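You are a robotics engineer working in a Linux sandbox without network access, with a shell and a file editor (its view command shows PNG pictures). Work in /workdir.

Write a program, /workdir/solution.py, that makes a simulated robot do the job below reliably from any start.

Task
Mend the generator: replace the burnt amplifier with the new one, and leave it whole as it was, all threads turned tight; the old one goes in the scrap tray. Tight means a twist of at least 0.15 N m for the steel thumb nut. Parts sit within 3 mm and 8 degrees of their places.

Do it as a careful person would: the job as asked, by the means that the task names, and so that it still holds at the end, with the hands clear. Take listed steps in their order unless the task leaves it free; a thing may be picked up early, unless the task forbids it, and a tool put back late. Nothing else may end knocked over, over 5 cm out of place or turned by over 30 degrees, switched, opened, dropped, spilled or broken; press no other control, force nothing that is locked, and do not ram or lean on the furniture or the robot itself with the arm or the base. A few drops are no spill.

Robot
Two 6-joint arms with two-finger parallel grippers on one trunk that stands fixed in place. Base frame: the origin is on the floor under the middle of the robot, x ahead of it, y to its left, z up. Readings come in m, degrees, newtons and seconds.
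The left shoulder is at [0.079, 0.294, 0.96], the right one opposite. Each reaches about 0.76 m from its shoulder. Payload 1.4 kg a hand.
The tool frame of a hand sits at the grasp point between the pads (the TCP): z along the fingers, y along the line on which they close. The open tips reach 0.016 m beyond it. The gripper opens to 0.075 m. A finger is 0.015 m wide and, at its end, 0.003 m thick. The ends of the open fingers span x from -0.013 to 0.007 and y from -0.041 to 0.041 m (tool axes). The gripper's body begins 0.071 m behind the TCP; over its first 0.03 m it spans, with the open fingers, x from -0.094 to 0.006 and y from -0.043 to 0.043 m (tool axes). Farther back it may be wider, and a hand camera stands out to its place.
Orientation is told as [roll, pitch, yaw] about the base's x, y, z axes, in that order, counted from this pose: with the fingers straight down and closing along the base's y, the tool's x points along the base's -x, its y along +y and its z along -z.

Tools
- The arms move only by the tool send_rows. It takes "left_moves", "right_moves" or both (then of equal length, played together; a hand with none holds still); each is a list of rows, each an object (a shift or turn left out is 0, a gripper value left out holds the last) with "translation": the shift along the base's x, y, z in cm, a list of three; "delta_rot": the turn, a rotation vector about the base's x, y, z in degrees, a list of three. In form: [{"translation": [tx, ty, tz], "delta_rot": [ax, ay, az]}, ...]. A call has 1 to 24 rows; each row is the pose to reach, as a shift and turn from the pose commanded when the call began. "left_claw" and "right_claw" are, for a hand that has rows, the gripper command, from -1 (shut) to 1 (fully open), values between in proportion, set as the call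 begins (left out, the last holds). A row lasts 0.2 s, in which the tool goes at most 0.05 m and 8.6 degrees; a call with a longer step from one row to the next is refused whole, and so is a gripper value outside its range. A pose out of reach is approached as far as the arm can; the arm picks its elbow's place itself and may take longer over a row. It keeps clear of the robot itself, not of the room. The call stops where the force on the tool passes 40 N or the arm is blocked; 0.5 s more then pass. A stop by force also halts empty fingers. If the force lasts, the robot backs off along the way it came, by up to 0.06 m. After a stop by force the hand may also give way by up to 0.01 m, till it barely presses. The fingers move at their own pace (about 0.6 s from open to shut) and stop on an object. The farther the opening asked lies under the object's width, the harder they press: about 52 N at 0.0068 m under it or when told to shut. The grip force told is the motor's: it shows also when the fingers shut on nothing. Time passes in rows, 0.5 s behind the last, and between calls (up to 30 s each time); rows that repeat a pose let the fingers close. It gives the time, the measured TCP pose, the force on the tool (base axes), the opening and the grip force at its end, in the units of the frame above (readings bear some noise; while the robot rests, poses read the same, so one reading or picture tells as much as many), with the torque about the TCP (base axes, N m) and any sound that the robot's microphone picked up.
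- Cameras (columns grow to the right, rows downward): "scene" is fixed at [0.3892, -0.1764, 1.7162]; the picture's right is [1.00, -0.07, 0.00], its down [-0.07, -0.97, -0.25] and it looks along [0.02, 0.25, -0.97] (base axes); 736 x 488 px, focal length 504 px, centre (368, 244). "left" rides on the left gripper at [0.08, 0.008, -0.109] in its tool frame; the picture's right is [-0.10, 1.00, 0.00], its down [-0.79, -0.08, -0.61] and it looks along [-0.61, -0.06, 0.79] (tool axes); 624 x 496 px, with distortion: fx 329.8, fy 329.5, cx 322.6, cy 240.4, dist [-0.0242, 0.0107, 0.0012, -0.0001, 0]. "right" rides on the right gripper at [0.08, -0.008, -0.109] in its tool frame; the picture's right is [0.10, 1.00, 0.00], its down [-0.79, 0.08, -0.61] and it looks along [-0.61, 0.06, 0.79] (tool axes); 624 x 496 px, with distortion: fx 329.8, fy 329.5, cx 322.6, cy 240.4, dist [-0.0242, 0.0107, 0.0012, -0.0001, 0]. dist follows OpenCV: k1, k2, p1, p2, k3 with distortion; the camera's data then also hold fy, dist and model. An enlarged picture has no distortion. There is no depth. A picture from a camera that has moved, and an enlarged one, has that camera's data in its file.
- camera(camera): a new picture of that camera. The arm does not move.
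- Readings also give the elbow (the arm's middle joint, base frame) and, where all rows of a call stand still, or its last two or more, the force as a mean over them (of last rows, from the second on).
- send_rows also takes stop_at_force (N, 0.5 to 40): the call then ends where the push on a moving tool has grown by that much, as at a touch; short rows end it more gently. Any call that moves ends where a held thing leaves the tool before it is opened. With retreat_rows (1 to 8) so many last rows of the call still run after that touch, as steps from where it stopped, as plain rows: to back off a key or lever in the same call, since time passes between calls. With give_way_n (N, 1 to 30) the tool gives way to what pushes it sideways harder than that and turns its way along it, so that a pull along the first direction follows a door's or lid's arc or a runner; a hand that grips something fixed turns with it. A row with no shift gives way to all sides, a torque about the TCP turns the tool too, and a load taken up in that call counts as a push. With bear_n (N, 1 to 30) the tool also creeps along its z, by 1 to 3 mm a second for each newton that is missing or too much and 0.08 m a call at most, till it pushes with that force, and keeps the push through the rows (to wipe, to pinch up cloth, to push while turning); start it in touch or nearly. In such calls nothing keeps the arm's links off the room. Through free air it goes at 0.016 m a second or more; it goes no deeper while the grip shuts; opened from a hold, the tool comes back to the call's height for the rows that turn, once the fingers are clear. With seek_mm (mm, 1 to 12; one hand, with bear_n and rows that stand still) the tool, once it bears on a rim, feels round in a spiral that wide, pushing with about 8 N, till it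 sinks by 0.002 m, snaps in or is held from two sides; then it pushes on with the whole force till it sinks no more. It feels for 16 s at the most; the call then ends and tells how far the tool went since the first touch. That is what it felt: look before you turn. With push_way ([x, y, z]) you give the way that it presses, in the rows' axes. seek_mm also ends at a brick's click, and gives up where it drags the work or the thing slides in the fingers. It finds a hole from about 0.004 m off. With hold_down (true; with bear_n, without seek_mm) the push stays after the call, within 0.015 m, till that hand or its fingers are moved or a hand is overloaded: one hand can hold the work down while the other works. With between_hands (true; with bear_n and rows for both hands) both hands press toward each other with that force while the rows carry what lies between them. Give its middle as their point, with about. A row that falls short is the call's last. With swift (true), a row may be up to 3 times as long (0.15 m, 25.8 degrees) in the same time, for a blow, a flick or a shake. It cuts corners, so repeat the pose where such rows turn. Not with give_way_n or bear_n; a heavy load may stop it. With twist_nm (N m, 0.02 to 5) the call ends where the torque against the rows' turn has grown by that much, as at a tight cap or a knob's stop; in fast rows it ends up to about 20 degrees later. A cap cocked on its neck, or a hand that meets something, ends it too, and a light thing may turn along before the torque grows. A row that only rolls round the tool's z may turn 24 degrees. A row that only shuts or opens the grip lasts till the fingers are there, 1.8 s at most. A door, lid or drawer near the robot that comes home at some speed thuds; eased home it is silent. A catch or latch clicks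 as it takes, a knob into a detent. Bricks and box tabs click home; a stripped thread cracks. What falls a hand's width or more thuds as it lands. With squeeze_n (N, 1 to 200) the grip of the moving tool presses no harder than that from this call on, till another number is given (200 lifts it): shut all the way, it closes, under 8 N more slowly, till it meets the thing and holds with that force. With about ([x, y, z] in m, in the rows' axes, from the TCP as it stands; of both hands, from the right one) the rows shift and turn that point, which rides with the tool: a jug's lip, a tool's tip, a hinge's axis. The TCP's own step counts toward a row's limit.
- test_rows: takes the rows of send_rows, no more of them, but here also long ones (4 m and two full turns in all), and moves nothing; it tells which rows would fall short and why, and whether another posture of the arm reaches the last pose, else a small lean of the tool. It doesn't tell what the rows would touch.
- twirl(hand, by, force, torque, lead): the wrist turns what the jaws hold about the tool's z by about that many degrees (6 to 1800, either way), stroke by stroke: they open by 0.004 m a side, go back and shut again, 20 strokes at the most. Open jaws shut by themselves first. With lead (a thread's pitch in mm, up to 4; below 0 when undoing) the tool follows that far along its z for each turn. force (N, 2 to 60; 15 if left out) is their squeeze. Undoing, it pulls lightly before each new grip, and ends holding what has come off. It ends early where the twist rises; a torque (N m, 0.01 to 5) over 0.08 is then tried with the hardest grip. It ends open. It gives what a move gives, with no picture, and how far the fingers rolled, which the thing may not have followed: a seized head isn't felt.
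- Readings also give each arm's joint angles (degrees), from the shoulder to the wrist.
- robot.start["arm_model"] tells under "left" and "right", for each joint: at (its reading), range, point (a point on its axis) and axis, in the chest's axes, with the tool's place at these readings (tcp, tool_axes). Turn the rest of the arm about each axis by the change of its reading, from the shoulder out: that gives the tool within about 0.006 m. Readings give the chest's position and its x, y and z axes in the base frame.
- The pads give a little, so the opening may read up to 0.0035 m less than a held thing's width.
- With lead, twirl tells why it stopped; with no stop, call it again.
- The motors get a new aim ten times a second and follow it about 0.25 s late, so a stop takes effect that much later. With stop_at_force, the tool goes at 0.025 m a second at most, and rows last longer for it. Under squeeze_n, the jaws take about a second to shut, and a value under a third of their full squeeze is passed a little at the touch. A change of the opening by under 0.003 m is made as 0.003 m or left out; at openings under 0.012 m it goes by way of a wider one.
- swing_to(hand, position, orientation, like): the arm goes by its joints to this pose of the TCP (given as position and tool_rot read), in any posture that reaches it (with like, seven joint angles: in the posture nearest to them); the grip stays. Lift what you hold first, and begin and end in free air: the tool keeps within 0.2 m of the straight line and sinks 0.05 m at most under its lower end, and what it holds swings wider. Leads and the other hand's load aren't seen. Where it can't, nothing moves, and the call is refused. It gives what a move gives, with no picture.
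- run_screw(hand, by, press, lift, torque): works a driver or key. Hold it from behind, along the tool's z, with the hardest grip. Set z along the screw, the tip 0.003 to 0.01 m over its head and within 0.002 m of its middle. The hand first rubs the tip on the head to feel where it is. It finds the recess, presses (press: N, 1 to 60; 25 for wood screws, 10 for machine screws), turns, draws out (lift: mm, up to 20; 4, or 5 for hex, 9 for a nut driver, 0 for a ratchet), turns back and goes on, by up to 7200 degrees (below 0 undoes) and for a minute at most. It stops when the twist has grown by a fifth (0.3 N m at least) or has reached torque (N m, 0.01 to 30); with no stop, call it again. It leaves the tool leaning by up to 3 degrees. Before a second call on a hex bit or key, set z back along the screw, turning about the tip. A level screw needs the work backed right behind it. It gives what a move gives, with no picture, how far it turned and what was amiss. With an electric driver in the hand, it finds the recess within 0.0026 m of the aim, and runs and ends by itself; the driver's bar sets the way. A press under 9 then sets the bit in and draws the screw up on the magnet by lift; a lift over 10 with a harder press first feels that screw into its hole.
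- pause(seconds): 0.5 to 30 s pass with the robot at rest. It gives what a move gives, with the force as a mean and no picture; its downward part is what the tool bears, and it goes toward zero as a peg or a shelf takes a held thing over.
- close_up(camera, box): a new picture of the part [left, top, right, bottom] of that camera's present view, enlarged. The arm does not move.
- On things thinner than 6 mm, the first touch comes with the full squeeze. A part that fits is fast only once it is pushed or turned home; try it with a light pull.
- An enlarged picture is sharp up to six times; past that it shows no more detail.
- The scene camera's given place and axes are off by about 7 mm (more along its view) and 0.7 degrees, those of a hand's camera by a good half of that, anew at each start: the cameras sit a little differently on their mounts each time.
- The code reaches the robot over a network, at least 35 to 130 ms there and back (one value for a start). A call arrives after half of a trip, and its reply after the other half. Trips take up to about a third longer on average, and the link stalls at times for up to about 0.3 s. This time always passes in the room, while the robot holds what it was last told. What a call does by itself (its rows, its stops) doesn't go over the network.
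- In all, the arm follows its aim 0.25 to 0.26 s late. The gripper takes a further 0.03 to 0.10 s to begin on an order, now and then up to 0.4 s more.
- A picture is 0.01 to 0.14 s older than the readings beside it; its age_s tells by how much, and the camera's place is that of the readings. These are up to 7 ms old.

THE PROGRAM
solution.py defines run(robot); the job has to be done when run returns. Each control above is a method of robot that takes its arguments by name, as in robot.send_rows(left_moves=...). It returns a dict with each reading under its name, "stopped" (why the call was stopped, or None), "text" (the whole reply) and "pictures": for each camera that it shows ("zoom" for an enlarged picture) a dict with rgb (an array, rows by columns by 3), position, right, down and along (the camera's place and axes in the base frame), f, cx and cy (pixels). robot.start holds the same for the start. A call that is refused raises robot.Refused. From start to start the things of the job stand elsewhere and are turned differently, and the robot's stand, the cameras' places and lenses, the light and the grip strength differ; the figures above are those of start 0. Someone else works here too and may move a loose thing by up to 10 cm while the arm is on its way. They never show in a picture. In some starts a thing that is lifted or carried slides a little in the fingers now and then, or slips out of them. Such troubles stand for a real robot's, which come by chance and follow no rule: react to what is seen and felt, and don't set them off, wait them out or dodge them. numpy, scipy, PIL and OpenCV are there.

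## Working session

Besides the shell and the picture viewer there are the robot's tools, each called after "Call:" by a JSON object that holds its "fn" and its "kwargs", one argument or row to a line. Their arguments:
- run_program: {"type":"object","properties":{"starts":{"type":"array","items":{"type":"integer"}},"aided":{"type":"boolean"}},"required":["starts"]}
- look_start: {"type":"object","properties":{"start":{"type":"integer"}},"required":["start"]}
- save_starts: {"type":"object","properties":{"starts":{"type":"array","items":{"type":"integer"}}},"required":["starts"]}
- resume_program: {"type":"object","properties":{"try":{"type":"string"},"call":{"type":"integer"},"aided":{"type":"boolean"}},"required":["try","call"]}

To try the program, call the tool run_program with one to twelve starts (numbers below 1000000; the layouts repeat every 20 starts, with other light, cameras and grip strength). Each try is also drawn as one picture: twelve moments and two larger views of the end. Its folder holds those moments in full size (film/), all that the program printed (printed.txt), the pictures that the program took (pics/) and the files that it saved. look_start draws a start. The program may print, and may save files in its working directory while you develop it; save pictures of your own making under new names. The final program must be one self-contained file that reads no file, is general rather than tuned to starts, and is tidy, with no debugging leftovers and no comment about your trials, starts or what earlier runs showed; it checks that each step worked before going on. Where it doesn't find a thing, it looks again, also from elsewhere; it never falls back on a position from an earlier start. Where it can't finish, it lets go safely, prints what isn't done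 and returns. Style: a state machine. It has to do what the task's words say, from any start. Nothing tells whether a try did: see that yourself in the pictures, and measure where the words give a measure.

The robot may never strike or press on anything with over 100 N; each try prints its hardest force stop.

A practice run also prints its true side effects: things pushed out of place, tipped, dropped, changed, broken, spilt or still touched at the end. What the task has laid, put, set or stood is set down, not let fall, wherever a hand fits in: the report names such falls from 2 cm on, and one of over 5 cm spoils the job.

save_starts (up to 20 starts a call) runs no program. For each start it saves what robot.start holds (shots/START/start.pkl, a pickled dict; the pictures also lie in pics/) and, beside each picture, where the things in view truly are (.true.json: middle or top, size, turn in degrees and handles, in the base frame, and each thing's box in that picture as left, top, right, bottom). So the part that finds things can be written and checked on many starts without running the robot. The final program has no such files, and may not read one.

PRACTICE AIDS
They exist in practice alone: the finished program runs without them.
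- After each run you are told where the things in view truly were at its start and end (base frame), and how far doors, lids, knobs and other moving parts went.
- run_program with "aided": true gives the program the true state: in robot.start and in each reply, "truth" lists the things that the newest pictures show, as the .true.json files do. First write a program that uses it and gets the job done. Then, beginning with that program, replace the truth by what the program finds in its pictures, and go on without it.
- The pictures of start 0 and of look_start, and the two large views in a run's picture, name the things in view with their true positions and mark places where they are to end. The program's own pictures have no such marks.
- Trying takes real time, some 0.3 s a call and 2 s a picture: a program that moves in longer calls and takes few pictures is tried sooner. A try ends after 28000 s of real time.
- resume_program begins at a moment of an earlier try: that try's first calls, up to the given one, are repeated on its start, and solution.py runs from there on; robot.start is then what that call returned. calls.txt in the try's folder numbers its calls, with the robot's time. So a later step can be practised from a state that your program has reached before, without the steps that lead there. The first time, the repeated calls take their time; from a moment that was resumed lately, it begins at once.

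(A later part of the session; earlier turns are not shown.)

```bash
cd /workdir && cat src/d_arm.py src/e_bench.py
```

```text
# --------------------------------------------------------------------------------------- arm

class Arm:
    """One soft arm, with a model of where its hand truly is that its camera keeps up to date."""

    JOINTS = [0, 1, 3, 4, 5, 6]
    FRICTION = np.array([.3, .9, -.75, .55, .45, .5])       # the lag at which each joint sticks
    STIFFNESS = np.radians([80, 80, 80, 10, 10, 10])        # N m for a degree
    # Offsets of the joints, of the arm's foot and of the tool: first doubt, and drift per look.
    DOUBT = np.array([1, 1, 1, 3, 2, 2, 25, 25, 12, .6, .6, 3, 2, 1, 3, .3, .3, .3])
    DRIFT = np.array([.03] * 6 + [.3, .3, .1, .01, .01, .03] + [0] * 6)

    def __init__(self, robot, side):
        self.robot, self.side = robot, side
        start, model = robot.start, robot.start["arm_model"][side]
        chest = frame(1000 * np.array(start["chest position"]) - MAT_LEVEL * UP, square_axes(start["chest axes"]))
        self.pivots = carry(chest, 1000 * np.array(model["point"])[self.JOINTS])
        axes = np.array(model["axis"])[self.JOINTS] @ chest[:3, :3].T
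        self.axes = axes / length(axes, axis=1, keepdims=True)
        self.zero = np.array(model["at"])[self.JOINTS]
        self.tool = chest @ frame(1000 * np.array(model["tcp"]), square_axes(model["tool_axes"]))
        self.limits = np.array(model["range"])[self.JOINTS].T
        self.foot = self.pivots[0, :2]
        self.take_reading(start)
        self.command = self.read                    # as the robot counts it
        self.sag = np.zeros(6)                      # of the reading from the command
        self.nominal_mount = invert(self.read) @ Picture(start["pictures"][side]).pose
        self.mount_error = None
        self.offsets = np.zeros(18)
        self.covariance = np.diag(self.DOUBT ** 2)
        self.remainder = np.eye(4)                  # what the offsets left of the last look
        self.looks = 0
        self.held = None
        self.whole_view = None

    def take_reading(self, reply):
        value = lambda name: np.array(reply[f"{self.side}_{name}"], float)
        axes = Rotation.from_euler("xyz", value("tool_rot"), degrees=True).as_matrix() @ FINGERS_DOWN
        self.read = frame(1000 * value("position") - MAT_LEVEL * UP, axes)
        self.joints = value("joint angles")[self.JOINTS]
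        self.opening = 1000 * float(value("opening"))
        self.force, self.torque = value("contact_force"), value("moment")

    # ---- kinematics, for any number of postures at once

    def chain(self, joints):
        """The tool's pose, and its change (shift, turn) for a degree of each joint."""
        link, pivots, axes = np.eye(4), [], []
        for k, (pivot, axis) in enumerate(zip(self.pivots, self.axes)):
            spin = turn((joints[..., k, None] - self.zero[k]) * axis)
            link = link @ frame(pivot - spin @ pivot, spin)
            pivots.append(link[..., :3, :3] @ pivot + link[..., :3, 3])
            axes.append(link[..., :3, :3] @ axis)
        tool, pivots, axes = link @ self.tool, np.stack(pivots, -2), np.stack(axes, -2)
        return tool, np.concatenate([np.radians(np.cross(axes, tool[..., None, :3, 3] - pivots)), axes], -1)

    def posture(self, poses):
        """Joint angles for poses, and how far each is from the end of the arm's range."""
        bearing = self.bearing(poses[..., :3, 3])
        roll = (yaw_of(poses) - bearing + 180) % 360 - 180
        joints = np.stack(np.broadcast_arrays(bearing * self.axes[0, 2], 45.0, 85.0, 45.0, 90.0,
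                                              roll * np.sign(self.axes[5, 2])), -1)
        weight = np.array([1, 1, 1, 3, 3, 3])
        for _ in range(14):
            tool, slopes = self.chain(joints)
            slopes, miss = slopes * weight, gap(poses, tool) * weight
            step = np.linalg.solve(slopes @ np.swapaxes(slopes, -1, -2) + 0.01 * np.eye(6),
                                   slopes @ miss[..., None])[..., 0]
            joints = joints + step * 25 / np.maximum(abs(step).max(-1, keepdims=True), 25)
            joints[..., 2] = np.maximum(joints[..., 2], 10)
        room = np.minimum(joints - self.limits[0], self.limits[1] - joints) - (0, 0, 22, 0, 0, 5)
        return joints, np.where(length(miss, axis=-1) < 1, room.min(-1), -90)

    def truly(self, read, joints, offsets):
        slopes = self.chain(joints + offsets[..., :6] / 2)[1]
        bent = moved(read, (offsets[..., None, :6] @ slopes)[..., 0, :])
        return nudge(offsets[..., 6:12]) @ bent @ nudge(offsets[..., 12:])

    @property
    def pose(self):
        """Where the hand truly is."""
        return self.remainder @ self.truly(self.read, self.joints, self.offsets)

    def reading_at(self, poses, rounds=3):
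        """What the arm reads when the hand truly is at the poses."""
        read = poses
        for _ in range(rounds):
            joints = self.posture(read)[0]
            read = read @ invert(self.remainder @ self.truly(read, joints, self.offsets)) @ poses
        return read

    def bearing(self, places):
        out = places[..., :2] - self.foot
        return np.degrees(np.arctan2(out[..., 1], out[..., 0]))

    def learn(self, seen):
        """Takes in a pose of the hand that its camera measured (an iterated Kalman step)."""
        covariance, before = self.covariance + np.diag(self.DRIFT ** 2), self.offsets
        noise = np.diag(np.square([.8, .8, .8, .25, .25, .25]))
        trials = np.vstack([np.zeros(18), 1e-3 * np.eye(18)])
        for _ in range(3):
            misses = gap(self.truly(self.read, self.joints, self.offsets + trials), seen)
            slopes = (misses[1:] - misses[0]).T / 1e-3
            gain = covariance @ slopes.T @ invert(slopes @ covariance @ slopes.T + noise)
            self.offsets = before + gain @ (slopes @ (self.offsets - before) - misses[0])
        self.covariance = covariance - gain @ slopes @ covariance
        self.remainder = seen @ invert(self.truly(self.read, self.joints, self.offsets))
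        self.looks += 1

    # ---- camera

    def picture(self, around=None):
        """A picture from the hand's camera; with points of the world, an enlarged one of these."""
        if around is None:
            picture = Picture(self.robot.camera(camera=self.side)["pictures"][self.side])
            self.read = picture.pose @ invert(self.nominal_mount)
            self.whole_view = picture
        else:
            self.whole_view.pose = self.pose @ self.mount_error @ self.nominal_mount
            box = self.whole_view.box_round(around, 12)
            picture = Picture(self.robot.close_up(camera=self.side, box=box)["pictures"]["zoom"])
        picture.pose = invert(self.read) @ picture.pose
        if self.mount_error is None:
            fingers = fit(picture, lambda eye: finger_outline(self.opening), np.eye(4), 9, [10] * 3 + [.25] * 3)
            if not fingers.good:
                raise Trouble(f"the {self.side} camera does not show the fingers clearly")
            self.mount_error = invert(fingers.pose)
        picture.pose = self.pose @ self.mount_error @ picture.pose
        for solid in hand_solids(self.opening):
            picture.hide(carry(self.pose, solid))
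        return picture

    # ---- motion

    def send(self, commands, opening=None, **options):
        """Plays commands. Tells whether a stop on twist ended them; any other stop is trouble."""
        pace = 3 if options.get("swift") else 1
        commands = [row for start, end in zip([self.command, *commands], commands)
                    for row in self.straight(start, end, 48 * pace, 8.4 * pace)]
        for first in range(0, len(commands), 24):
            part = np.array(commands[first:first + 24])
            rows = [{"translation": list(row[:3] / 10), "delta_rot": list(row[3:])}
                    for row in gap(part, self.command)]
            call = {f"{self.side}_moves": rows, **options}
            if opening is not None and first == 0:
                call[f"{self.side}_claw"] = float(np.clip(opening / 37.5 - 1, -1, 1))
            reply = self.robot.send_rows(**call)
            self.take_reading(reply)
            self.command = self.read if reply["stopped"] else part[-1]
            if reply["stopped"] and "twist_nm" in options and self.holding:
                return True
            if reply["stopped"]:
                raise Trouble(f"the {self.side} arm stopped: {reply['stopped']}")
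        return False

    def aim(self, poses, force=0.0):
        """Commands under which the hand rests at the poses, bearing down with that force."""
        read = self.reading_at(poses)
        slopes = self.chain(self.posture(read)[0])[1]
        lag = -np.asarray(force)[..., None] * np.degrees(slopes[..., 2]) / 1000 / self.STIFFNESS
        return moved(read, self.sag + (lag[..., None, :] @ slopes)[..., 0, :])

    def straight(self, start, end, step, angle=8.0):
        change = gap(end, start)
        count = int(max(length(change[:3]) / step, length(change[3:]) / angle)) + 1
        return list(moved(start, np.outer(np.arange(1, count + 1) / count, change)))

    def shaken(self, commands, amounts):
        """Commands with a to and fro in each joint that frees it from its friction."""
        swing = self.FRICTION @ self.chain(self.posture(commands[-1])[0])[1]
        return list(moved(np.array(commands), np.outer(amounts, swing)))

    def ending(self, command, calm):
        amounts = (0, 2, -1.8, 1.6, -1.4, 1.2, -1, .7, 0) if calm else (0,)
        return self.shaken([command] * len(amounts), amounts)

    def go(self, pose, step=25.0, force=0.0):
        """Straight to a pose."""
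        rows = self.straight(self.command, self.aim(pose, force), step)
        self.send(rows + rows[-1:])

    def travel(self, pose, calm=False, opening=None):
        """Up to a safe height, across by the joints, and straight down to a pose."""
        rows, goal = [self.command], self.aim(pose)
        if self.pose[2, 3] < TRAVEL_HEIGHT - 5:
            rows += self.straight(self.command, self.aim(aloft(self.pose)), 25)
        ends = np.array([rows[-1], self.aim(aloft(pose))])
        path = self.chain(np.linspace(*self.posture(ends)[0], 201))[0]
        path = moved(path, np.linspace(*gap(ends, path[[0, -1]]), 201))
        path[:, 2, 3] = np.maximum(path[:, 2, 3], ends[:, 2, 3].min())
        steps = gap(path[1:], path[:-1])
        effort = np.cumsum(np.maximum(length(steps[:, :3], axis=1) / 36, length(steps[:, 3:], axis=1) / 7.4))
        rows += list(path[1:][np.searchsorted(effort, np.linspace(0, effort[-1], int(effort[-1]) + 2)[1:])])
        rows += [rows[-1]] + self.straight(rows[-1], goal, 25)
        self.send(rows[1:] + self.ending(goal, calm), opening)

    def ease(self, pose, step=3.0, force=None):
        """Slowly and exactly to a pose close by; gives the miss.

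        With a force the hand is meant to bear on something there. In free air the miss corrects
        later aims.
        """
        rows = self.straight(self.command, self.aim(pose, force or 0), step, 3)
        fading = [-1.6, 1.45, -1.3, 1.15, -1, .85, -.6, 0]
        amounts = [1.6 * (-1) ** k for k in range(len(rows))][::-1] + fading
        self.send(self.shaken(rows + rows[-1:] * len(fading), amounts))
        if force is None:
            self.sag += np.clip(gap(self.reading_at(pose), self.read), -8, 8) * (.5, .5, .4, .4, .4, .4)
        return pose[:3, 3] - self.pose[:3, 3]

    def settle(self, pose, within=1.2):
        for _ in range(3):
            if length(self.ease(pose) * (1, 1, .6)) < within:
                break

    def shoulder_stroke(self):
        """Shift and turn of the hand for each degree by which the shoulder alone lowers it."""
        slope = self.chain(self.joints)[1][1]
        return -np.sign(slope[2]) * slope

    def grip(self, opening, squeeze=200):
        self.send([self.command], opening, squeeze_n=squeeze)

    @property
    def holding(self):
        return self.held is not None and abs(self.opening - self.held.kind.width) < 3

    def rolling(self, pose, by, step, rise=0.0):
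        """Poses that turn the hand about the vertical through its grasp point."""
        shares = np.linspace(0, 1, int(np.ceil(abs(by) / step)) + 1)[1:]
        return moved(pose, np.outer(shares, (0, 0, rise, 0, 0, by)))


# ------------------------------------------------------------------------------------- bench

@dataclass(eq=False)
class Thing:
    name: str
    kind: Kind
    seat: tuple = None          # its place in the generator
    fitted: bool = False
    rise: float = 0.0           # how far a nut is up its thread
    pose: np.ndarray = None     # in the world, while it lies loose
    grip: np.ndarray = None     # in the tool frame, while it is held


class Generator:
    """The case and whatever is fitted on top of it, as one thing."""

    name, fitted = "generator", False

    def __init__(self, cover, knobs, nuts):
        self.cover, self.parts = cover, [cover, *knobs, *nuts]
        self.pose = self.grip = None

    def outline(self, eye):
        places = {part: part.seat + part.rise * UP for part in self.parts if part.fitted}
        return np.vstack([shifted(part.kind.outline(eye - place), place) for part, place in places.items()])

    @property
    def kind(self):
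        if not self.cover.fitted:
            return OPEN_CASE
        return replace(OPEN_CASE, period=360, outline=self.outline, patches=shifted(COVER.patches, COVER_SEAT), span=7)


class Bench:
    """What is known of the things on the bench, and the looking that keeps it true."""

    MIDDLE, CELL, CELLS = np.array([400.0, 50.0, 0.0]), 4.0, 130    # of the map of the mat

    def __init__(self, robot):
        self.robot = robot
        self.arms = [Arm(robot, side) for side in ("left", "right")]
        self.cover = Thing("cover", COVER, COVER_SEAT, True)
        self.knobs = [Thing(f"{name} knob", KNOB, seat, True) for name, seat in zip(("pitch", "volume"), KNOB_SEATS)]
        self.nuts = [Thing(f"{name} nut", NUT, seat, True) for name, seat in zip(("left", "right"), NUT_SEATS)]
        self.burnt = Thing("burnt amplifier", BURNT_AMPLIFIER, AMPLIFIER_SEAT, True)
        self.new = Thing("new amplifier", NEW_AMPLIFIER, AMPLIFIER_SEAT)
        self.tray = Thing("scrap tray", TRAY)
        self.generator = Generator(self.cover, self.knobs, self.nuts)
        self.things = [self.generator, self.cover, *self.knobs, *self.nuts, self.burnt, self.new, self.tray]
        self.cells = self.MIDDLE + grid(self.CELLS, self.CELL)
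        self.bare = np.zeros(self.cells.shape[:2], bool)    # where the mat itself was seen
        self.overview = None                                # the last whole picture of the scene
        self.working = None                                 # the arm that is over the bench

    def seat_of(self, thing):
        return self.generator.pose @ frame(thing.seat)

    def pose_of(self, thing):
        return raised(self.seat_of(thing), thing.rise) if thing.fitted else thing.pose

    def standing(self, but=None):
        """The things that stand on the bench by themselves."""
        return [thing for thing in self.things
                if thing is not but and not thing.fitted and thing.pose is not None and thing.grip is None]

    def nearest_arm(self, pose):
        return min(self.arms, key=lambda arm: length(pose[:2, 3] - arm.foot))

    # ---- the map of the mat

    def lookup(self, layer, points):
        index = np.round((points - self.MIDDLE)[..., :2] / self.CELL).astype(int) + self.CELLS
        column, row = np.moveaxis(np.clip(index, 0, 2 * self.CELLS), -1, 0)
        return layer[row, column]

    def footprint(self, pose, size):
        return (abs(carry(invert(pose), self.cells)[..., :2]) < np.array(size[:2]) / 2).all(-1)

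    def depth_in(self, layer):
        """For each cell, how far it lies inside the marked ones."""
        return self.CELL * cv2.distanceTransform(layer.astype(np.uint8), cv2.DIST_L2, 5)

    def beyond_mat(self):
        """For each cell, how far it lies outside the mat."""
        mat = np.full(self.bare.shape, not self.bare.any(), np.uint8)
        if self.bare.any():
            cv2.fillConvexPoly(mat, cv2.convexHull(cv2.findNonZero(self.bare.astype(np.uint8))), 1)
        return self.depth_in(mat == 0)

    def chart(self, picture):
        """Adds to the map what has the colour of the mat round the generator and hangs together with it."""
        colours = picture.squarely(self.cells)
        under = self.footprint(self.generator.pose, OPEN_CASE.size)
        sample = colours[(self.bare | self.footprint(self.generator.pose, (260, 200))) & ~under]
        sample = sample[np.isfinite(sample[:, 0])]
        if len(sample) < 100:
            return
        off = np.nan_to_num(colours - np.median(sample, 0), nan=9)
        alike = (np.ptp(off, axis=-1) < 0.13) & (abs(off.mean(-1)) < 0.55)
        alike = cv2.morphologyEx(alike.astype(np.uint8), cv2.MORPH_OPEN, np.ones((3, 3), np.uint8))
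        near = self.footprint(self.generator.pose, np.add(OPEN_CASE.size, 16))
        labels = cv2.connectedComponents((alike | self.bare | near).astype(np.uint8))[1]
        mat = (labels == labels[under][0]).astype(np.uint8)
        self.bare = cv2.morphologyEx(mat, cv2.MORPH_CLOSE, np.ones((3, 3), np.uint8)) > 0

    # ---- points of view

    def scene(self, around=None):
        """A picture from the fixed camera; with points of the world, an enlarged one of these."""
        if around is None:
            self.overview = Picture(self.robot.camera(camera="scene")["pictures"]["scene"])
            return self.overview
        box = self.overview.box_round(around, 12)
        return Picture(self.robot.close_up(camera="scene", box=box)["pictures"]["zoom"])

    def view(self, arm, around=None):
        picture = arm.picture(around)
        if arm.held is not None:
            picture.hide(carry(arm.pose @ arm.held.grip, box_corners(arm.held.kind.size)))
        return picture

    def vantage(self, arm, point, height, swing=0.0):
        """A pose of the hand from which its camera looks outwards at a point."""
        out = point[:2] - arm.foot
        place = arm.foot + out / length(out) * np.clip(length(out) - 10, 210, 500 - 0.6 * height)
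        return hand_down((*place, height), arm.bearing(point) + swing)

    def lookouts(self, arm):
        """Poses from which an arm sees the bench: from close to its foot, then all round the generator."""
        side = np.sign(arm.foot[1])
        poses = [level((*arm.foot, 0), -bearing * side) @ hand_down((210, 0, 200)) for bearing in (50, 0)]
        if self.generator.pose is not None:
            poses += [self.vantage(arm, self.generator.pose[:3, 3], 170, swing) for swing in (0, -55, 55, -100, 100)]
        return poses

    def rest(self, arm):
        """Takes an arm back and to its own side, out of the way."""
        side = np.sign(arm.foot[1])
        pose = hand_down((*(arm.foot + (130, 150 * side)), 205), 49 * side)
        if length(arm.pose[:3, 3] - pose[:3, 3]) > 50:
            arm.travel(pose)

    def employ(self, arm):
        """Makes room for an arm, and pins down its offsets by three views of the generator."""
        for other in self.arms:
            if other is not arm:
                self.rest(other)
        self.working = arm
        if self.generator.pose is not None:
            for height, swing in ((160, 0), (135, 45), (135, -45))[arm.looks:]:
                arm.travel(self.vantage(arm, self.generator.pose[:3, 3], height, swing), opening=70)
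                self.chart(self.sight(arm))

    # ---- the generator, which also tells each arm where its hand is

    def sight(self, arm, disturbed=False):
        """Looks at the generator from the hand. That corrects the hand's pose, or else, where the
        generator may have moved or plainly has, the generator's."""
        generator, kind = self.generator, self.generator.kind
        picture = self.view(arm)
        found = fit(picture, kind.outline, generator.pose, 5, [3, 3, 3, 1, 1, 1])
        if arm.looks < 2 or disturbed or not found.good:
            guess = search(picture, kind.patches, kind.span, generator.pose, 140, range(-45, 46, 3))[1]
            found = fit(picture, kind.outline, guess, 10, [15, 15, 20, 5, 5, 5])
        if not found.good:
            raise Trouble("the generator is not in view")
        surprise = gap(found.pose, generator.pose)
        if arm.looks >= 3 and (disturbed or length(surprise[:2]) > 5 or abs(surprise[5]) > 1.5):
            generator.pose = on_mat(found.pose)
        correction = generator.pose @ invert(found.pose)
        arm.learn(correction @ arm.pose)
        picture.pose = correction @ picture.pose
        return picture

    # ---- loose, fitted and held things

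    def match(self, picture, kind, guess, doubt):
        """The best fit of a thing from a guess and from its aliases."""
        doubt = np.multiply(doubt, (1, 1, 1, 1, 1, 1 if kind.period else 0.001))
        fits = [fit(picture, kind.outline, guess @ level((x, y, 0), yaw), kind.reach, doubt, kind.rough)
                for x, y, yaw in kind.aliases]
        return max(fits, key=lambda found: found.matched)

    def measure(self, look, thing, guess, leeway=1.0, evidence=0.15):
        """Takes the exact pose of a loose thing from an enlarged picture, if it is near the guess."""
        kind = thing.kind
        picture = look(carry(guess, box_corners(np.add(kind.size, (16, 16, 0)))))
        guess = search(picture, kind.patches, kind.span, guess, 8, range(-9, 10, 3) if kind.period else [0])[1]
        found = self.match(picture, kind, guess, leeway * np.array([5, 5, 3, .7, .7, 6]))
        sure = found.matched > kind.likeness and found.matched * found.seen > evidence
        if sure:
            thing.pose = level(found.pose[:3, 3], yaw_of(found.pose))
        return sure

    def detect(self, look, picture, thing, around, radius, leeway=1.0):
        """Searches a picture for a loose thing, and checks the likeliest places enlarged."""
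        kind, rejected, beyond = thing.kind, [], self.beyond_mat()
        for other in self.standing(but=thing):
            picture.hide(carry(other.pose, box_corners(other.kind.size)))

        def allowed(places):
            apart = [length(places - place, axis=-1) > kind.size[1] / 2 for place in rejected]
            return np.all([self.lookup(beyond, places) < 30, *apart], 0)

        yaws = np.arange(-kind.period / 2, kind.period / 2, 6) if kind.period else [0]
        while len(rejected) < 4:
            score, guess = search(picture, kind.patches, kind.span, around, radius, yaws, allowed)
            if score < 0.22:
                break
            if self.measure(look, thing, guess, leeway, 0.4):
                return True
            rejected.append(guess[:3, 3])
        return False

    def find(self, thing):
        """Looks over the whole bench for a thing, with one camera after the other."""
        around = level(self.MIDDLE, 0 if thing.pose is None else yaw_of(thing.pose))
        if self.detect(self.scene, self.scene(), thing, around, 400, 2):
            return
        for arm in sorted(self.arms, key=lambda arm: -arm.looks):
            self.employ(arm)
            for pose in self.lookouts(arm):
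                arm.travel(pose, opening=70)
                if self.detect(partial(self.view, arm), self.view(arm), thing, around, 400, 2 if arm.looks else 7):
                    return
            self.rest(arm)
            if self.detect(self.scene, self.scene(), thing, around, 400, 2):
                return
        raise Trouble(f"the {thing.name} is nowhere to be seen")

    def inspect(self, arm, thing):
        """Measures a loose thing from above; it may have been moved since it was last seen."""
        for swing in (0, 50):
            height = 85 if thing.kind.size[0] < 50 else 125
            arm.travel(self.vantage(arm, thing.pose[:3, 3], height + swing, swing))
            if self.detect(partial(self.view, arm), self.view(arm), thing, on_mat(thing.pose), 140):
                return
        self.find(thing)
        raise Trouble(f"the {thing.name} was not where it had been")

    def offset_of(self, arm, thing):
        """How far a part in the generator is from its seat; None if it is not seen there."""
        seat = self.pose_of(thing)
        picture = self.view(arm, carry(seat, box_corners(np.add(thing.kind.size, (12, 12, 0)))))
        found = self.match(picture, thing.kind, seat, [.5, .5, 4, 1, 1, 1])
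        return gap(found.pose, seat) if found.good else None

    def regard(self, arm):
        """Measures how the held thing sits in the fingers."""
        kind, guess = arm.held.kind, arm.pose @ arm.held.grip
        picture = arm.picture(carry(guess, box_corners(np.add(kind.size, (12, 12, 0)))))
        doubt = [3, 3, 3, 2, 2, 2]
        found = self.match(picture, kind, guess, doubt)
        if not found.good:
            guess = search(picture, kind.patches, kind.span, guess, 15, [0])[1]
            found = self.match(picture, kind, guess, np.multiply(doubt, 3))
        if found.good:
            arm.held.grip = invert(arm.pose) @ found.pose
        return found.good
```

```bash
cd /workdir && cat src/c_vision.py src/f_plan.py
```

```text
# ------------------------------------------------------------------------------------ vision

class Picture:
    """A picture, the pose of its camera and the pixels that the hand hides."""

    def __init__(self, data):
        self.image = cv2.GaussianBlur(np.asarray(data["rgb"], np.float32), (0, 0), 0.7)
        self.size = np.array(self.image.shape[1::-1])
        self.focal = np.array([data["f"], data.get("fy", data["f"])])
        self.centre = np.array([data["cx"], data["cy"]]) - 0.5
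        self.distortion = data.get("dist", np.zeros(5))
        self.pose = frame(1000 * np.array(data["position"]) - MAT_LEVEL * UP,
                          square_axes([data["right"], data["down"], data["along"]]))
        self.hidden = np.zeros(self.image.shape[:2], np.uint8)

    def pixels(self, points):
        """Where points of the world lie in the picture."""
        local = (points - self.pose[:3, 3]) @ self.pose[:3, :3]
        x, y = np.moveaxis(local[..., :2] / np.maximum(local[..., 2:], 1), -1, 0)
        k1, k2, p1, p2, k3 = self.distortion
        r2 = np.minimum(x * x + y * y, 2.5)
        scale = 1 + r2 * (k1 + r2 * (k2 + r2 * k3))
        bent = np.stack([x * scale + 2 * p1 * x * y + p2 * (r2 + 2 * x * x),
                         y * scale + p1 * (r2 + 2 * y * y) + 2 * p2 * x * y], -1)
        return np.clip(bent * self.focal + self.centre, -2e4, 2e4)

    def box_round(self, points, margin):
        """The part of the picture, in its own proportions, that holds the points."""
        pixels = self.pixels(points)
        low, high = pixels.min(0) - margin, pixels.max(0) + margin
        half = self.size / 2 * np.clip(((high - low) / self.size).max(), 1 / 6, 1)
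        middle = np.clip((low + high) / 2, half, self.size - half)
        return [int(round(v)) for v in (*(middle - half), *(middle + half))]

    def hide(self, solid):
        hull = cv2.convexHull(np.round(self.pixels(solid)).astype(np.int32))
        cv2.fillConvexPoly(self.hidden, hull, 1)
        cv2.polylines(self.hidden, [hull], True, 1, 5)

    def shows(self, pixels):
        inside = ((pixels > 3) & (pixels < self.size - 4)).all(-1)
        column, row = np.moveaxis(np.clip(np.round(pixels).astype(int), 0, self.size - 1), -1, 0)
        return inside & (self.hidden[row, column] == 0)

    def colours(self, pixels):
        x, y = np.moveaxis(pixels.astype(np.float32), -1, 0)
        return cv2.remap(self.image, x, y, cv2.INTER_LINEAR, borderMode=cv2.BORDER_REPLICATE)

    def squarely(self, points):
        """Logarithms of the colours at a grid of points; NaN where they are not in view."""
        pixels = self.pixels(points)
        return np.where(self.shows(pixels)[..., None], np.log(self.colours(pixels) + 6), np.nan)


def grid(cells, step):
    """Level points round the origin, indexed by y and x."""
    offsets = np.arange(-cells, cells + 1) * float(step)
    return np.stack([*np.meshgrid(offsets, offsets), np.zeros((len(offsets),) * 2)], -1)


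def search(picture, patches, span, around, radius, yaws, allowed=None):
    """Slides and turns a shape in the plane of a pose; gives the best score and the pose for it."""
    step = span / 2
    cells = int(radius / step)
    border = int((length(patches[:, :2], axis=1).max() + span) / step) + 2
    planes = {z: picture.squarely(carry(around, grid(cells + border, step) + z * UP)) for z in set(patches[:, 2])}
    layers = {key: planes[key[0]] @ np.float32(key[1:]) if any(key[1:]) else planes[key[0]]
              for key in {(row[2], *row[9:]) for row in patches}}
    places = grid(cells, step)
    barred = 0 if allowed is None else 2.0 * ~allowed(carry(around, places))
    best = (-np.inf, around)
    for yaw in yaws:
        sides = [np.round((patches[:, :3] + s * span * patches[:, 3:6]) @ turn(yaw * UP).T / step)
                 .astype(int)[:, :2] + border for s in (-1, 1)]
        total = np.zeros(places.shape[:2], np.float32)
        for row, *pair in zip(patches, *sides):
            inner, outer = (layers[(row[2], *row[9:])][y:y + len(places), x:x + len(places)] for x, y in pair)
            contrast = inner - outer if row[9:].any() else length(inner - outer, axis=2)
            total += np.nan_to_num(np.tanh(2.5 * contrast), copy=False)
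        total = total / len(patches) - barred
        cell = np.unravel_index(total.argmax(), total.shape)
        if total[cell] > best[0]:
            best = (total[cell], around @ level(places[cell], yaw))
    return best


def trace_edges(picture, pose, edges, reach):
    """For each edge of a shape: the best match across it, that direction, and whether one was found."""
    pixels, ahead, outside = (picture.pixels(carry(pose, edges[:, :3] + 0.1 * way))
                              for way in (0, edges[:, 6:9], edges[:, 3:6]))
    along = (ahead - pixels) / (length(ahead - pixels, axis=1, keepdims=True) + 1e-9)
    across = along[:, ::-1] * (1, -1)
    across *= np.sign((across * (outside - pixels)).sum(1, keepdims=True))
    offsets = np.arange(-reach - 2, reach + 2.01, 0.5)
    samples = pixels[:, None] + offsets[:, None] * across[:, None]
    profile = sum(picture.colours(samples + side * along[:, None]) for side in (-1.5, 0, 1.5)) / 3
    fall, offsets = profile[:, :-4] - profile[:, 4:], offsets[2:-2]
    strength = np.where(edges[:, 9:].any(1)[:, None], (fall * edges[:, None, 9:]).sum(2),
                        length(fall, axis=2) / 1.7)
    peak = (strength >= np.roll(strength, 1, 1)) & (strength > np.roll(strength, -1, 1))
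    merit = (peak * strength * np.exp(-0.5 * (offsets / reach) ** 2))[:, 2:-2]
    best, each = merit.argmax(1) + 2, np.arange(len(edges))
    before, top, after = (strength[each, best + k] for k in (-2, 0, 2))
    offset = offsets[best] + np.clip(0.5 * (before - after) / np.minimum(before - 2 * top + after, -1e-6), -1, 1)
    matches = pixels + offset[:, None] * across
    return matches, across, (merit.max(1) > 4) & picture.shows(matches)


@dataclass
class Fit:
    pose: np.ndarray
    matched: float          # share of the edges in view that lie on an edge of the picture
    seen: float             # share of the edges that are in view

    @property
    def good(self):
        return self.matched > 0.55 and self.seen > 0.25


def fit(picture, outline, guess, reach, doubt, rough=0.25):
    """Fits a shape to the picture's edges.

    reach: how far (mm) its edges may lie from the guess. doubt: how far each of the three shifts
    and three turns, in the shape's own axes, is expected to be off.
    """
    scale = picture.focal[0] / length(picture.pose[:3, 3] - guess[:3, 3])
    grain = max(1.0, rough * scale)
    prior = np.diag(1 / np.square(np.array(doubt, float)))
    change, pose = np.zeros(6), guess
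    trials = np.vstack([np.zeros(6), 1e-3 * np.eye(6)])
    for span in np.geomspace(max(reach * scale, 2 * grain), 2 * grain, 6):
        edges = outline(carry(invert(pose), picture.pose[None, :3, 3])[0])
        matches, across, found = trace_edges(picture, pose, edges, span)
        for sharpness in (2, 3, 4, 5):
            pixels = picture.pixels(carry(guess @ nudge(change + trials), edges[:, :3]))
            misses = ((pixels - matches) * across).sum(2)
            slopes = (misses[1:] - misses[0]) / 1e-3
            weights = found / (1 + (misses[0] / max(0.6 * grain, span / sharpness)) ** 2) ** 2 / grain ** 2
            change = change - np.linalg.solve((slopes * weights) @ slopes.T + prior,
                                              slopes @ (weights * misses[0]) + prior @ change)
        pose = guess @ nudge(change)
    in_view = picture.shows(pixels[0])
    return Fit(pose, (found & in_view & (abs(misses[0]) < grain)).sum() / max(in_view.sum(), 1), in_view.mean())


# ---------------------------------------------------------------------------------- planning

def grasps(kind, leaning):
    """Poses of the hand, in a thing's frame, in which it holds the thing; and for each of them
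    those from which it can shut on it, as the pads set a slightly slanting thing straight."""
    yaws = (0, 180) if kind.period == 180 and kind.width < 30 else range(0, 360, 15)
    yaw, pitch = np.array(list(product(yaws, range(-42, 43, 7) if leaning else (0,))), float).T
    roll = np.array((0, -7, 7, -14, 14) if leaning and len(yaws) == 2 else (0,), float)
    lift = lambda angle, half: np.outer(half * abs(np.sin(np.radians(angle))), UP)
    tips = hand_down(kind.hold - TIP * UP + lift(pitch, 6), yaw) @ frame(axes=turn(np.outer(pitch, (0, 1, 0))))
    slanting = frame(lift(roll, kind.width / 2)) @ tips[:, None] @ frame(axes=turn(np.outer(roll, (1, 0, 0))))
    return tips @ frame(-TIP * UP), slanting @ frame(-TIP * UP)


class Planner:
    """Chooses arms, grasps and places by their cost; what cannot be done costs NEVER."""

    NEVER = 1000.0
    RELAY = 45.0                # of laying a thing down on its way and taking it anew
    CROSSBAR = 135.0            # the robot's own beam overhangs the bench up to this x
    NEAREST = 190.0             # that the grasp point comes to its arm's foot

    def __init__(self, bench):
        self.bench = bench

    def obstacles(self, target, seated):
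        """Pose, size and corner radius of what stands in the way of a hand at the target."""
        bench, solids = self.bench, []
        for part in bench.generator.parts:
            if part is bench.cover and target is bench.generator or seated and (part is target or not part.fitted):
                continue
            if part is bench.cover:
                solids.append((bench.seat_of(part) @ frame((*BOSS, 0)), (48, 48, 17), 24))
            else:
                solids.append((bench.seat_of(part), part.kind.size, part.kind.size[0] / 2))
        for thing in () if seated else bench.standing(but=target):
            x, y, z = thing.kind.size
            if thing is bench.tray:
                solids += [(thing.pose @ frame((s * (x / 2 - 2), 0, 0)), (4, y, z), 0) for s in (-1, 1)]
                solids += [(thing.pose @ frame((0, s * (y / 2 - 2), 0)), (x, 4, z), 0) for s in (-1, 1)]
            else:
                solids.append((thing.pose, (x, y, min(z, NUT_SEATS[0][2])), 0))
        return solids

    def reach(self, arm, poses):
        """Degrees to spare in the arm's joints, and the turn of its wrist."""
        joints, room = arm.posture(arm.reading_at(poses, 1))
        return np.where(length(poses[..., :2, 3] - arm.foot, axis=-1) < self.NEAREST, -90, room), joints[..., 5]

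    def cost(self, arm, poses, target, seated=False):
        """Of taking the open hand down to each of the poses."""
        shape, poses = poses.shape[:-2], poses.reshape(-1, 4, 4)
        costs = np.full(len(poses), self.NEVER)
        near = np.flatnonzero(length(poses[:, :2, 3] - arm.foot, axis=1) < 520 + 5 * lean_of(poses))
        if len(near):
            room, wrist = self.reach(arm, np.array([poses[near], aloft(poses[near])]))
            room, wrist = room.min(0), wrist[0]
            near, room, wrist = near[room > 1], room[room > 1], wrist[room > 1]
            costs[near] = (lean_of(poses[near]) + 0.04 * abs(wrist) + np.maximum(8 - room, 0)
                           + self.crowding(poses[near], target, seated))
        return np.minimum(costs, self.NEVER).reshape(shape)

    def crowding(self, poses, target, seated):
        bench = self.bench
        points = carry(poses, np.unique(hand_points(target.kind.opening).round(), axis=0))
        clearance = np.minimum(points[..., 0] - self.CROSSBAR, points[..., 2] + 6).min(-1)
        for pose, size, radius in self.obstacles(target, seated):
            local = carry(invert(pose), points)
            beside = length(np.maximum(abs(local[..., :2]) - np.array(size[:2]) / 2 + radius, 0), axis=-1) - radius
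            clearance = np.minimum(clearance, np.maximum(beside, local[..., 2] - size[2]).min(-1))
        low_over_unknown = ((points[..., 2] < 9) & ~bench.lookup(bench.bare, points)).any(-1)
        astray = np.maximum(bench.lookup(bench.beyond_mat(), points).max(-1) - 30, 0)
        return np.where(clearance < 1, self.NEVER, 4 * np.maximum(7 - clearance, 0) + 12 * low_over_unknown + astray / 5)

    def setting(self, arm, thing, holds, goals, seated):
        """Cost of setting a thing at each of the goals (poses, penalties) with each hold."""
        costs = np.full((len(holds), len(goals[0])), self.NEVER)
        usable = lean_of(holds) < (6 if seated else 90)
        costs[usable] = self.cost(arm, goals[0] @ holds[usable, None], thing, seated) + goals[1]
        return costs

    def taking(self, thing, arms, onward=None):
        """The best arm and grasp for a thing; onward: for each arm, what each hold costs later."""
        holds, approaches = grasps(thing.kind, leaning=True)
        usable = lean_of(approaches) < (1 if thing.fitted else 90)
        costs = np.full((len(arms), *usable.shape), self.NEVER)
        for cost, arm in zip(costs, arms):
            cost[usable] = self.cost(arm, self.bench.pose_of(thing) @ approaches[usable], thing, thing.fitted)
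            cost += 8 * (arm is not self.bench.working)
            if onward is not None:
                cost += np.minimum(onward[arm], self.RELAY + np.min(list(onward.values())))[:, None]
        if costs.min() >= self.NEVER:
            raise Trouble(f"no hand can get at the {thing.name}")
        index, hold, slant = np.unravel_index(costs.argmin(), costs.shape)
        return arms[index], holds[hold], approaches[hold, slant]

    def elbow_room(self, thing, poses, keep_free=()):
        """How much bare mat a thing would have all round it at each of the poses."""
        bench = self.bench
        free = bench.bare.copy()
        for pose, size in [*keep_free, *((other.pose, other.kind.size) for other in bench.standing(but=thing))]:
            free &= ~bench.footprint(pose, size)
        points = (grid(5, 0.1) * thing.kind.size).reshape(-1, 3)
        return bench.lookup(bench.depth_in(free), carry(poses, points)).min(-1)

    def free_spots(self, thing, margin, yaws, keep_free=()):
        """Poses on the bare mat where a thing has that margin all round."""
        bench = self.bench
        every = np.s_[::2, ::2] if thing.kind.size[0] > 100 else np.s_[::4, ::4]
        places = bench.cells[every][bench.bare[every]]
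        spots = level(places[:, None], yaw_of(bench.generator.pose) + np.array(yaws)).reshape(-1, 4, 4)
        return spots[self.elbow_room(thing, spots, keep_free) > margin]

    def parking(self, arm, thing, grasp, onward=None):
        """Where to lay a thing that the arm holds in that grasp; onward: the next arm and its grasp."""
        bench, keep_free = self.bench, []
        if thing is not bench.cover and bench.cover.fitted:
            spot = self.parking(arm, bench.cover, hand_down(COVER.hold))
            keep_free.append((spot, np.add(COVER.size, 24)))
        for margin in (28, 18, 9) if thing is not bench.cover else (18, 10, 5):
            spots = self.free_spots(thing, margin, range(0, 360, 30), keep_free)
            away = sum(length(spots[:, :2, 3] - pose[:2, 3], axis=1) for pose in (bench.generator.pose, arm.pose))
            spots, away = spots[np.argsort(away)[:2400]], np.sort(away)[:2400]
            costs = self.cost(arm, spots @ grasp, thing) + away / 20
            if onward is not None:
                costs += self.cost(onward[0], spots @ onward[1], thing)
            if len(spots) and costs.min() < self.NEVER:
                return spots[costs.argmin()]
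        raise Trouble(f"there is no room for the {thing.name}")

    def seats(self, thing):
        """The poses in which a part is at home; a knob is best put back as it was turned."""
        yaws = np.arange(0, 360, thing.kind.period or 30)
        turned = np.minimum(yaws, 360 - yaws) if thing.kind is KNOB else 0 * yaws
        return self.bench.seat_of(thing) @ level((0, 0, 0), yaws), np.minimum(turned, 30)

    def tray_places(self):
        """Poses for the burnt amplifier on the floor of the tray, and what speaks against each."""
        offsets = [(0, 0), (-12, 0), (12, 0), (0, -9), (0, 9)]
        x, y, yaw, tilt = np.array([(*offset, yaw, tilt) for offset, yaw, tilt
                                    in product(offsets, range(0, 360, 30), (0, -11, 11, -22, 22))], float).T
        height = TRAY_FLOOR + BURNT_AMPLIFIER.size[0] / 2 * abs(np.sin(np.radians(tilt)))
        places = level(np.column_stack([x, y, height]), yaw) @ frame(axes=turn(np.outer(tilt, (0, 1, 0))))
        return on_mat(self.bench.tray.pose) @ places, abs(tilt) / 2 + np.hypot(x, y) / 2

    def stroke_range(self, arm, place):
        """The widest sweep of the hand's yaw about a point."""
        yaws = arm.bearing(place) + np.arange(-130, 131, 2.0)
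        barred = np.flatnonzero(np.r_[True, self.reach(arm, hand_down(place, yaws))[0] < 1, True])
        widest = np.diff(barred).argmax()
        if barred[widest + 1] - barred[widest] < 30:
            raise Trouble("a nut is out of reach")
        return yaws[barred[widest]], yaws[barred[widest + 1] - 2]

    def workplace(self, arm):
        """The nearest pose of the generator at which the arm can turn both nuts freely."""
        generator = self.bench.generator
        spots = np.concatenate([[generator.pose], self.free_spots(generator, 6, [0])])
        away = length(spots[:, :2, 3] - generator.pose[:2, 3], axis=1)
        ways = moved(generator.pose, np.multiply.outer((.25, .5, .75), gap(spots, generator.pose)))
        passable = (away == 0) | (away < 180) & (self.elbow_room(generator, ways).min(0) > 0)
        spots, away = spots[passable], away[passable]
        places = carry(spots, np.add(NUT_SEATS, NUT.hold))[:, :, None]
        room = self.reach(arm, hand_down(places, arm.bearing(places) + (-90, 0, 90)))[0].min((1, 2))
        if room[0] > 3:
            return generator.pose
        return spots[np.argmin(away + 20 * np.maximum(12 - room, 0))]
```

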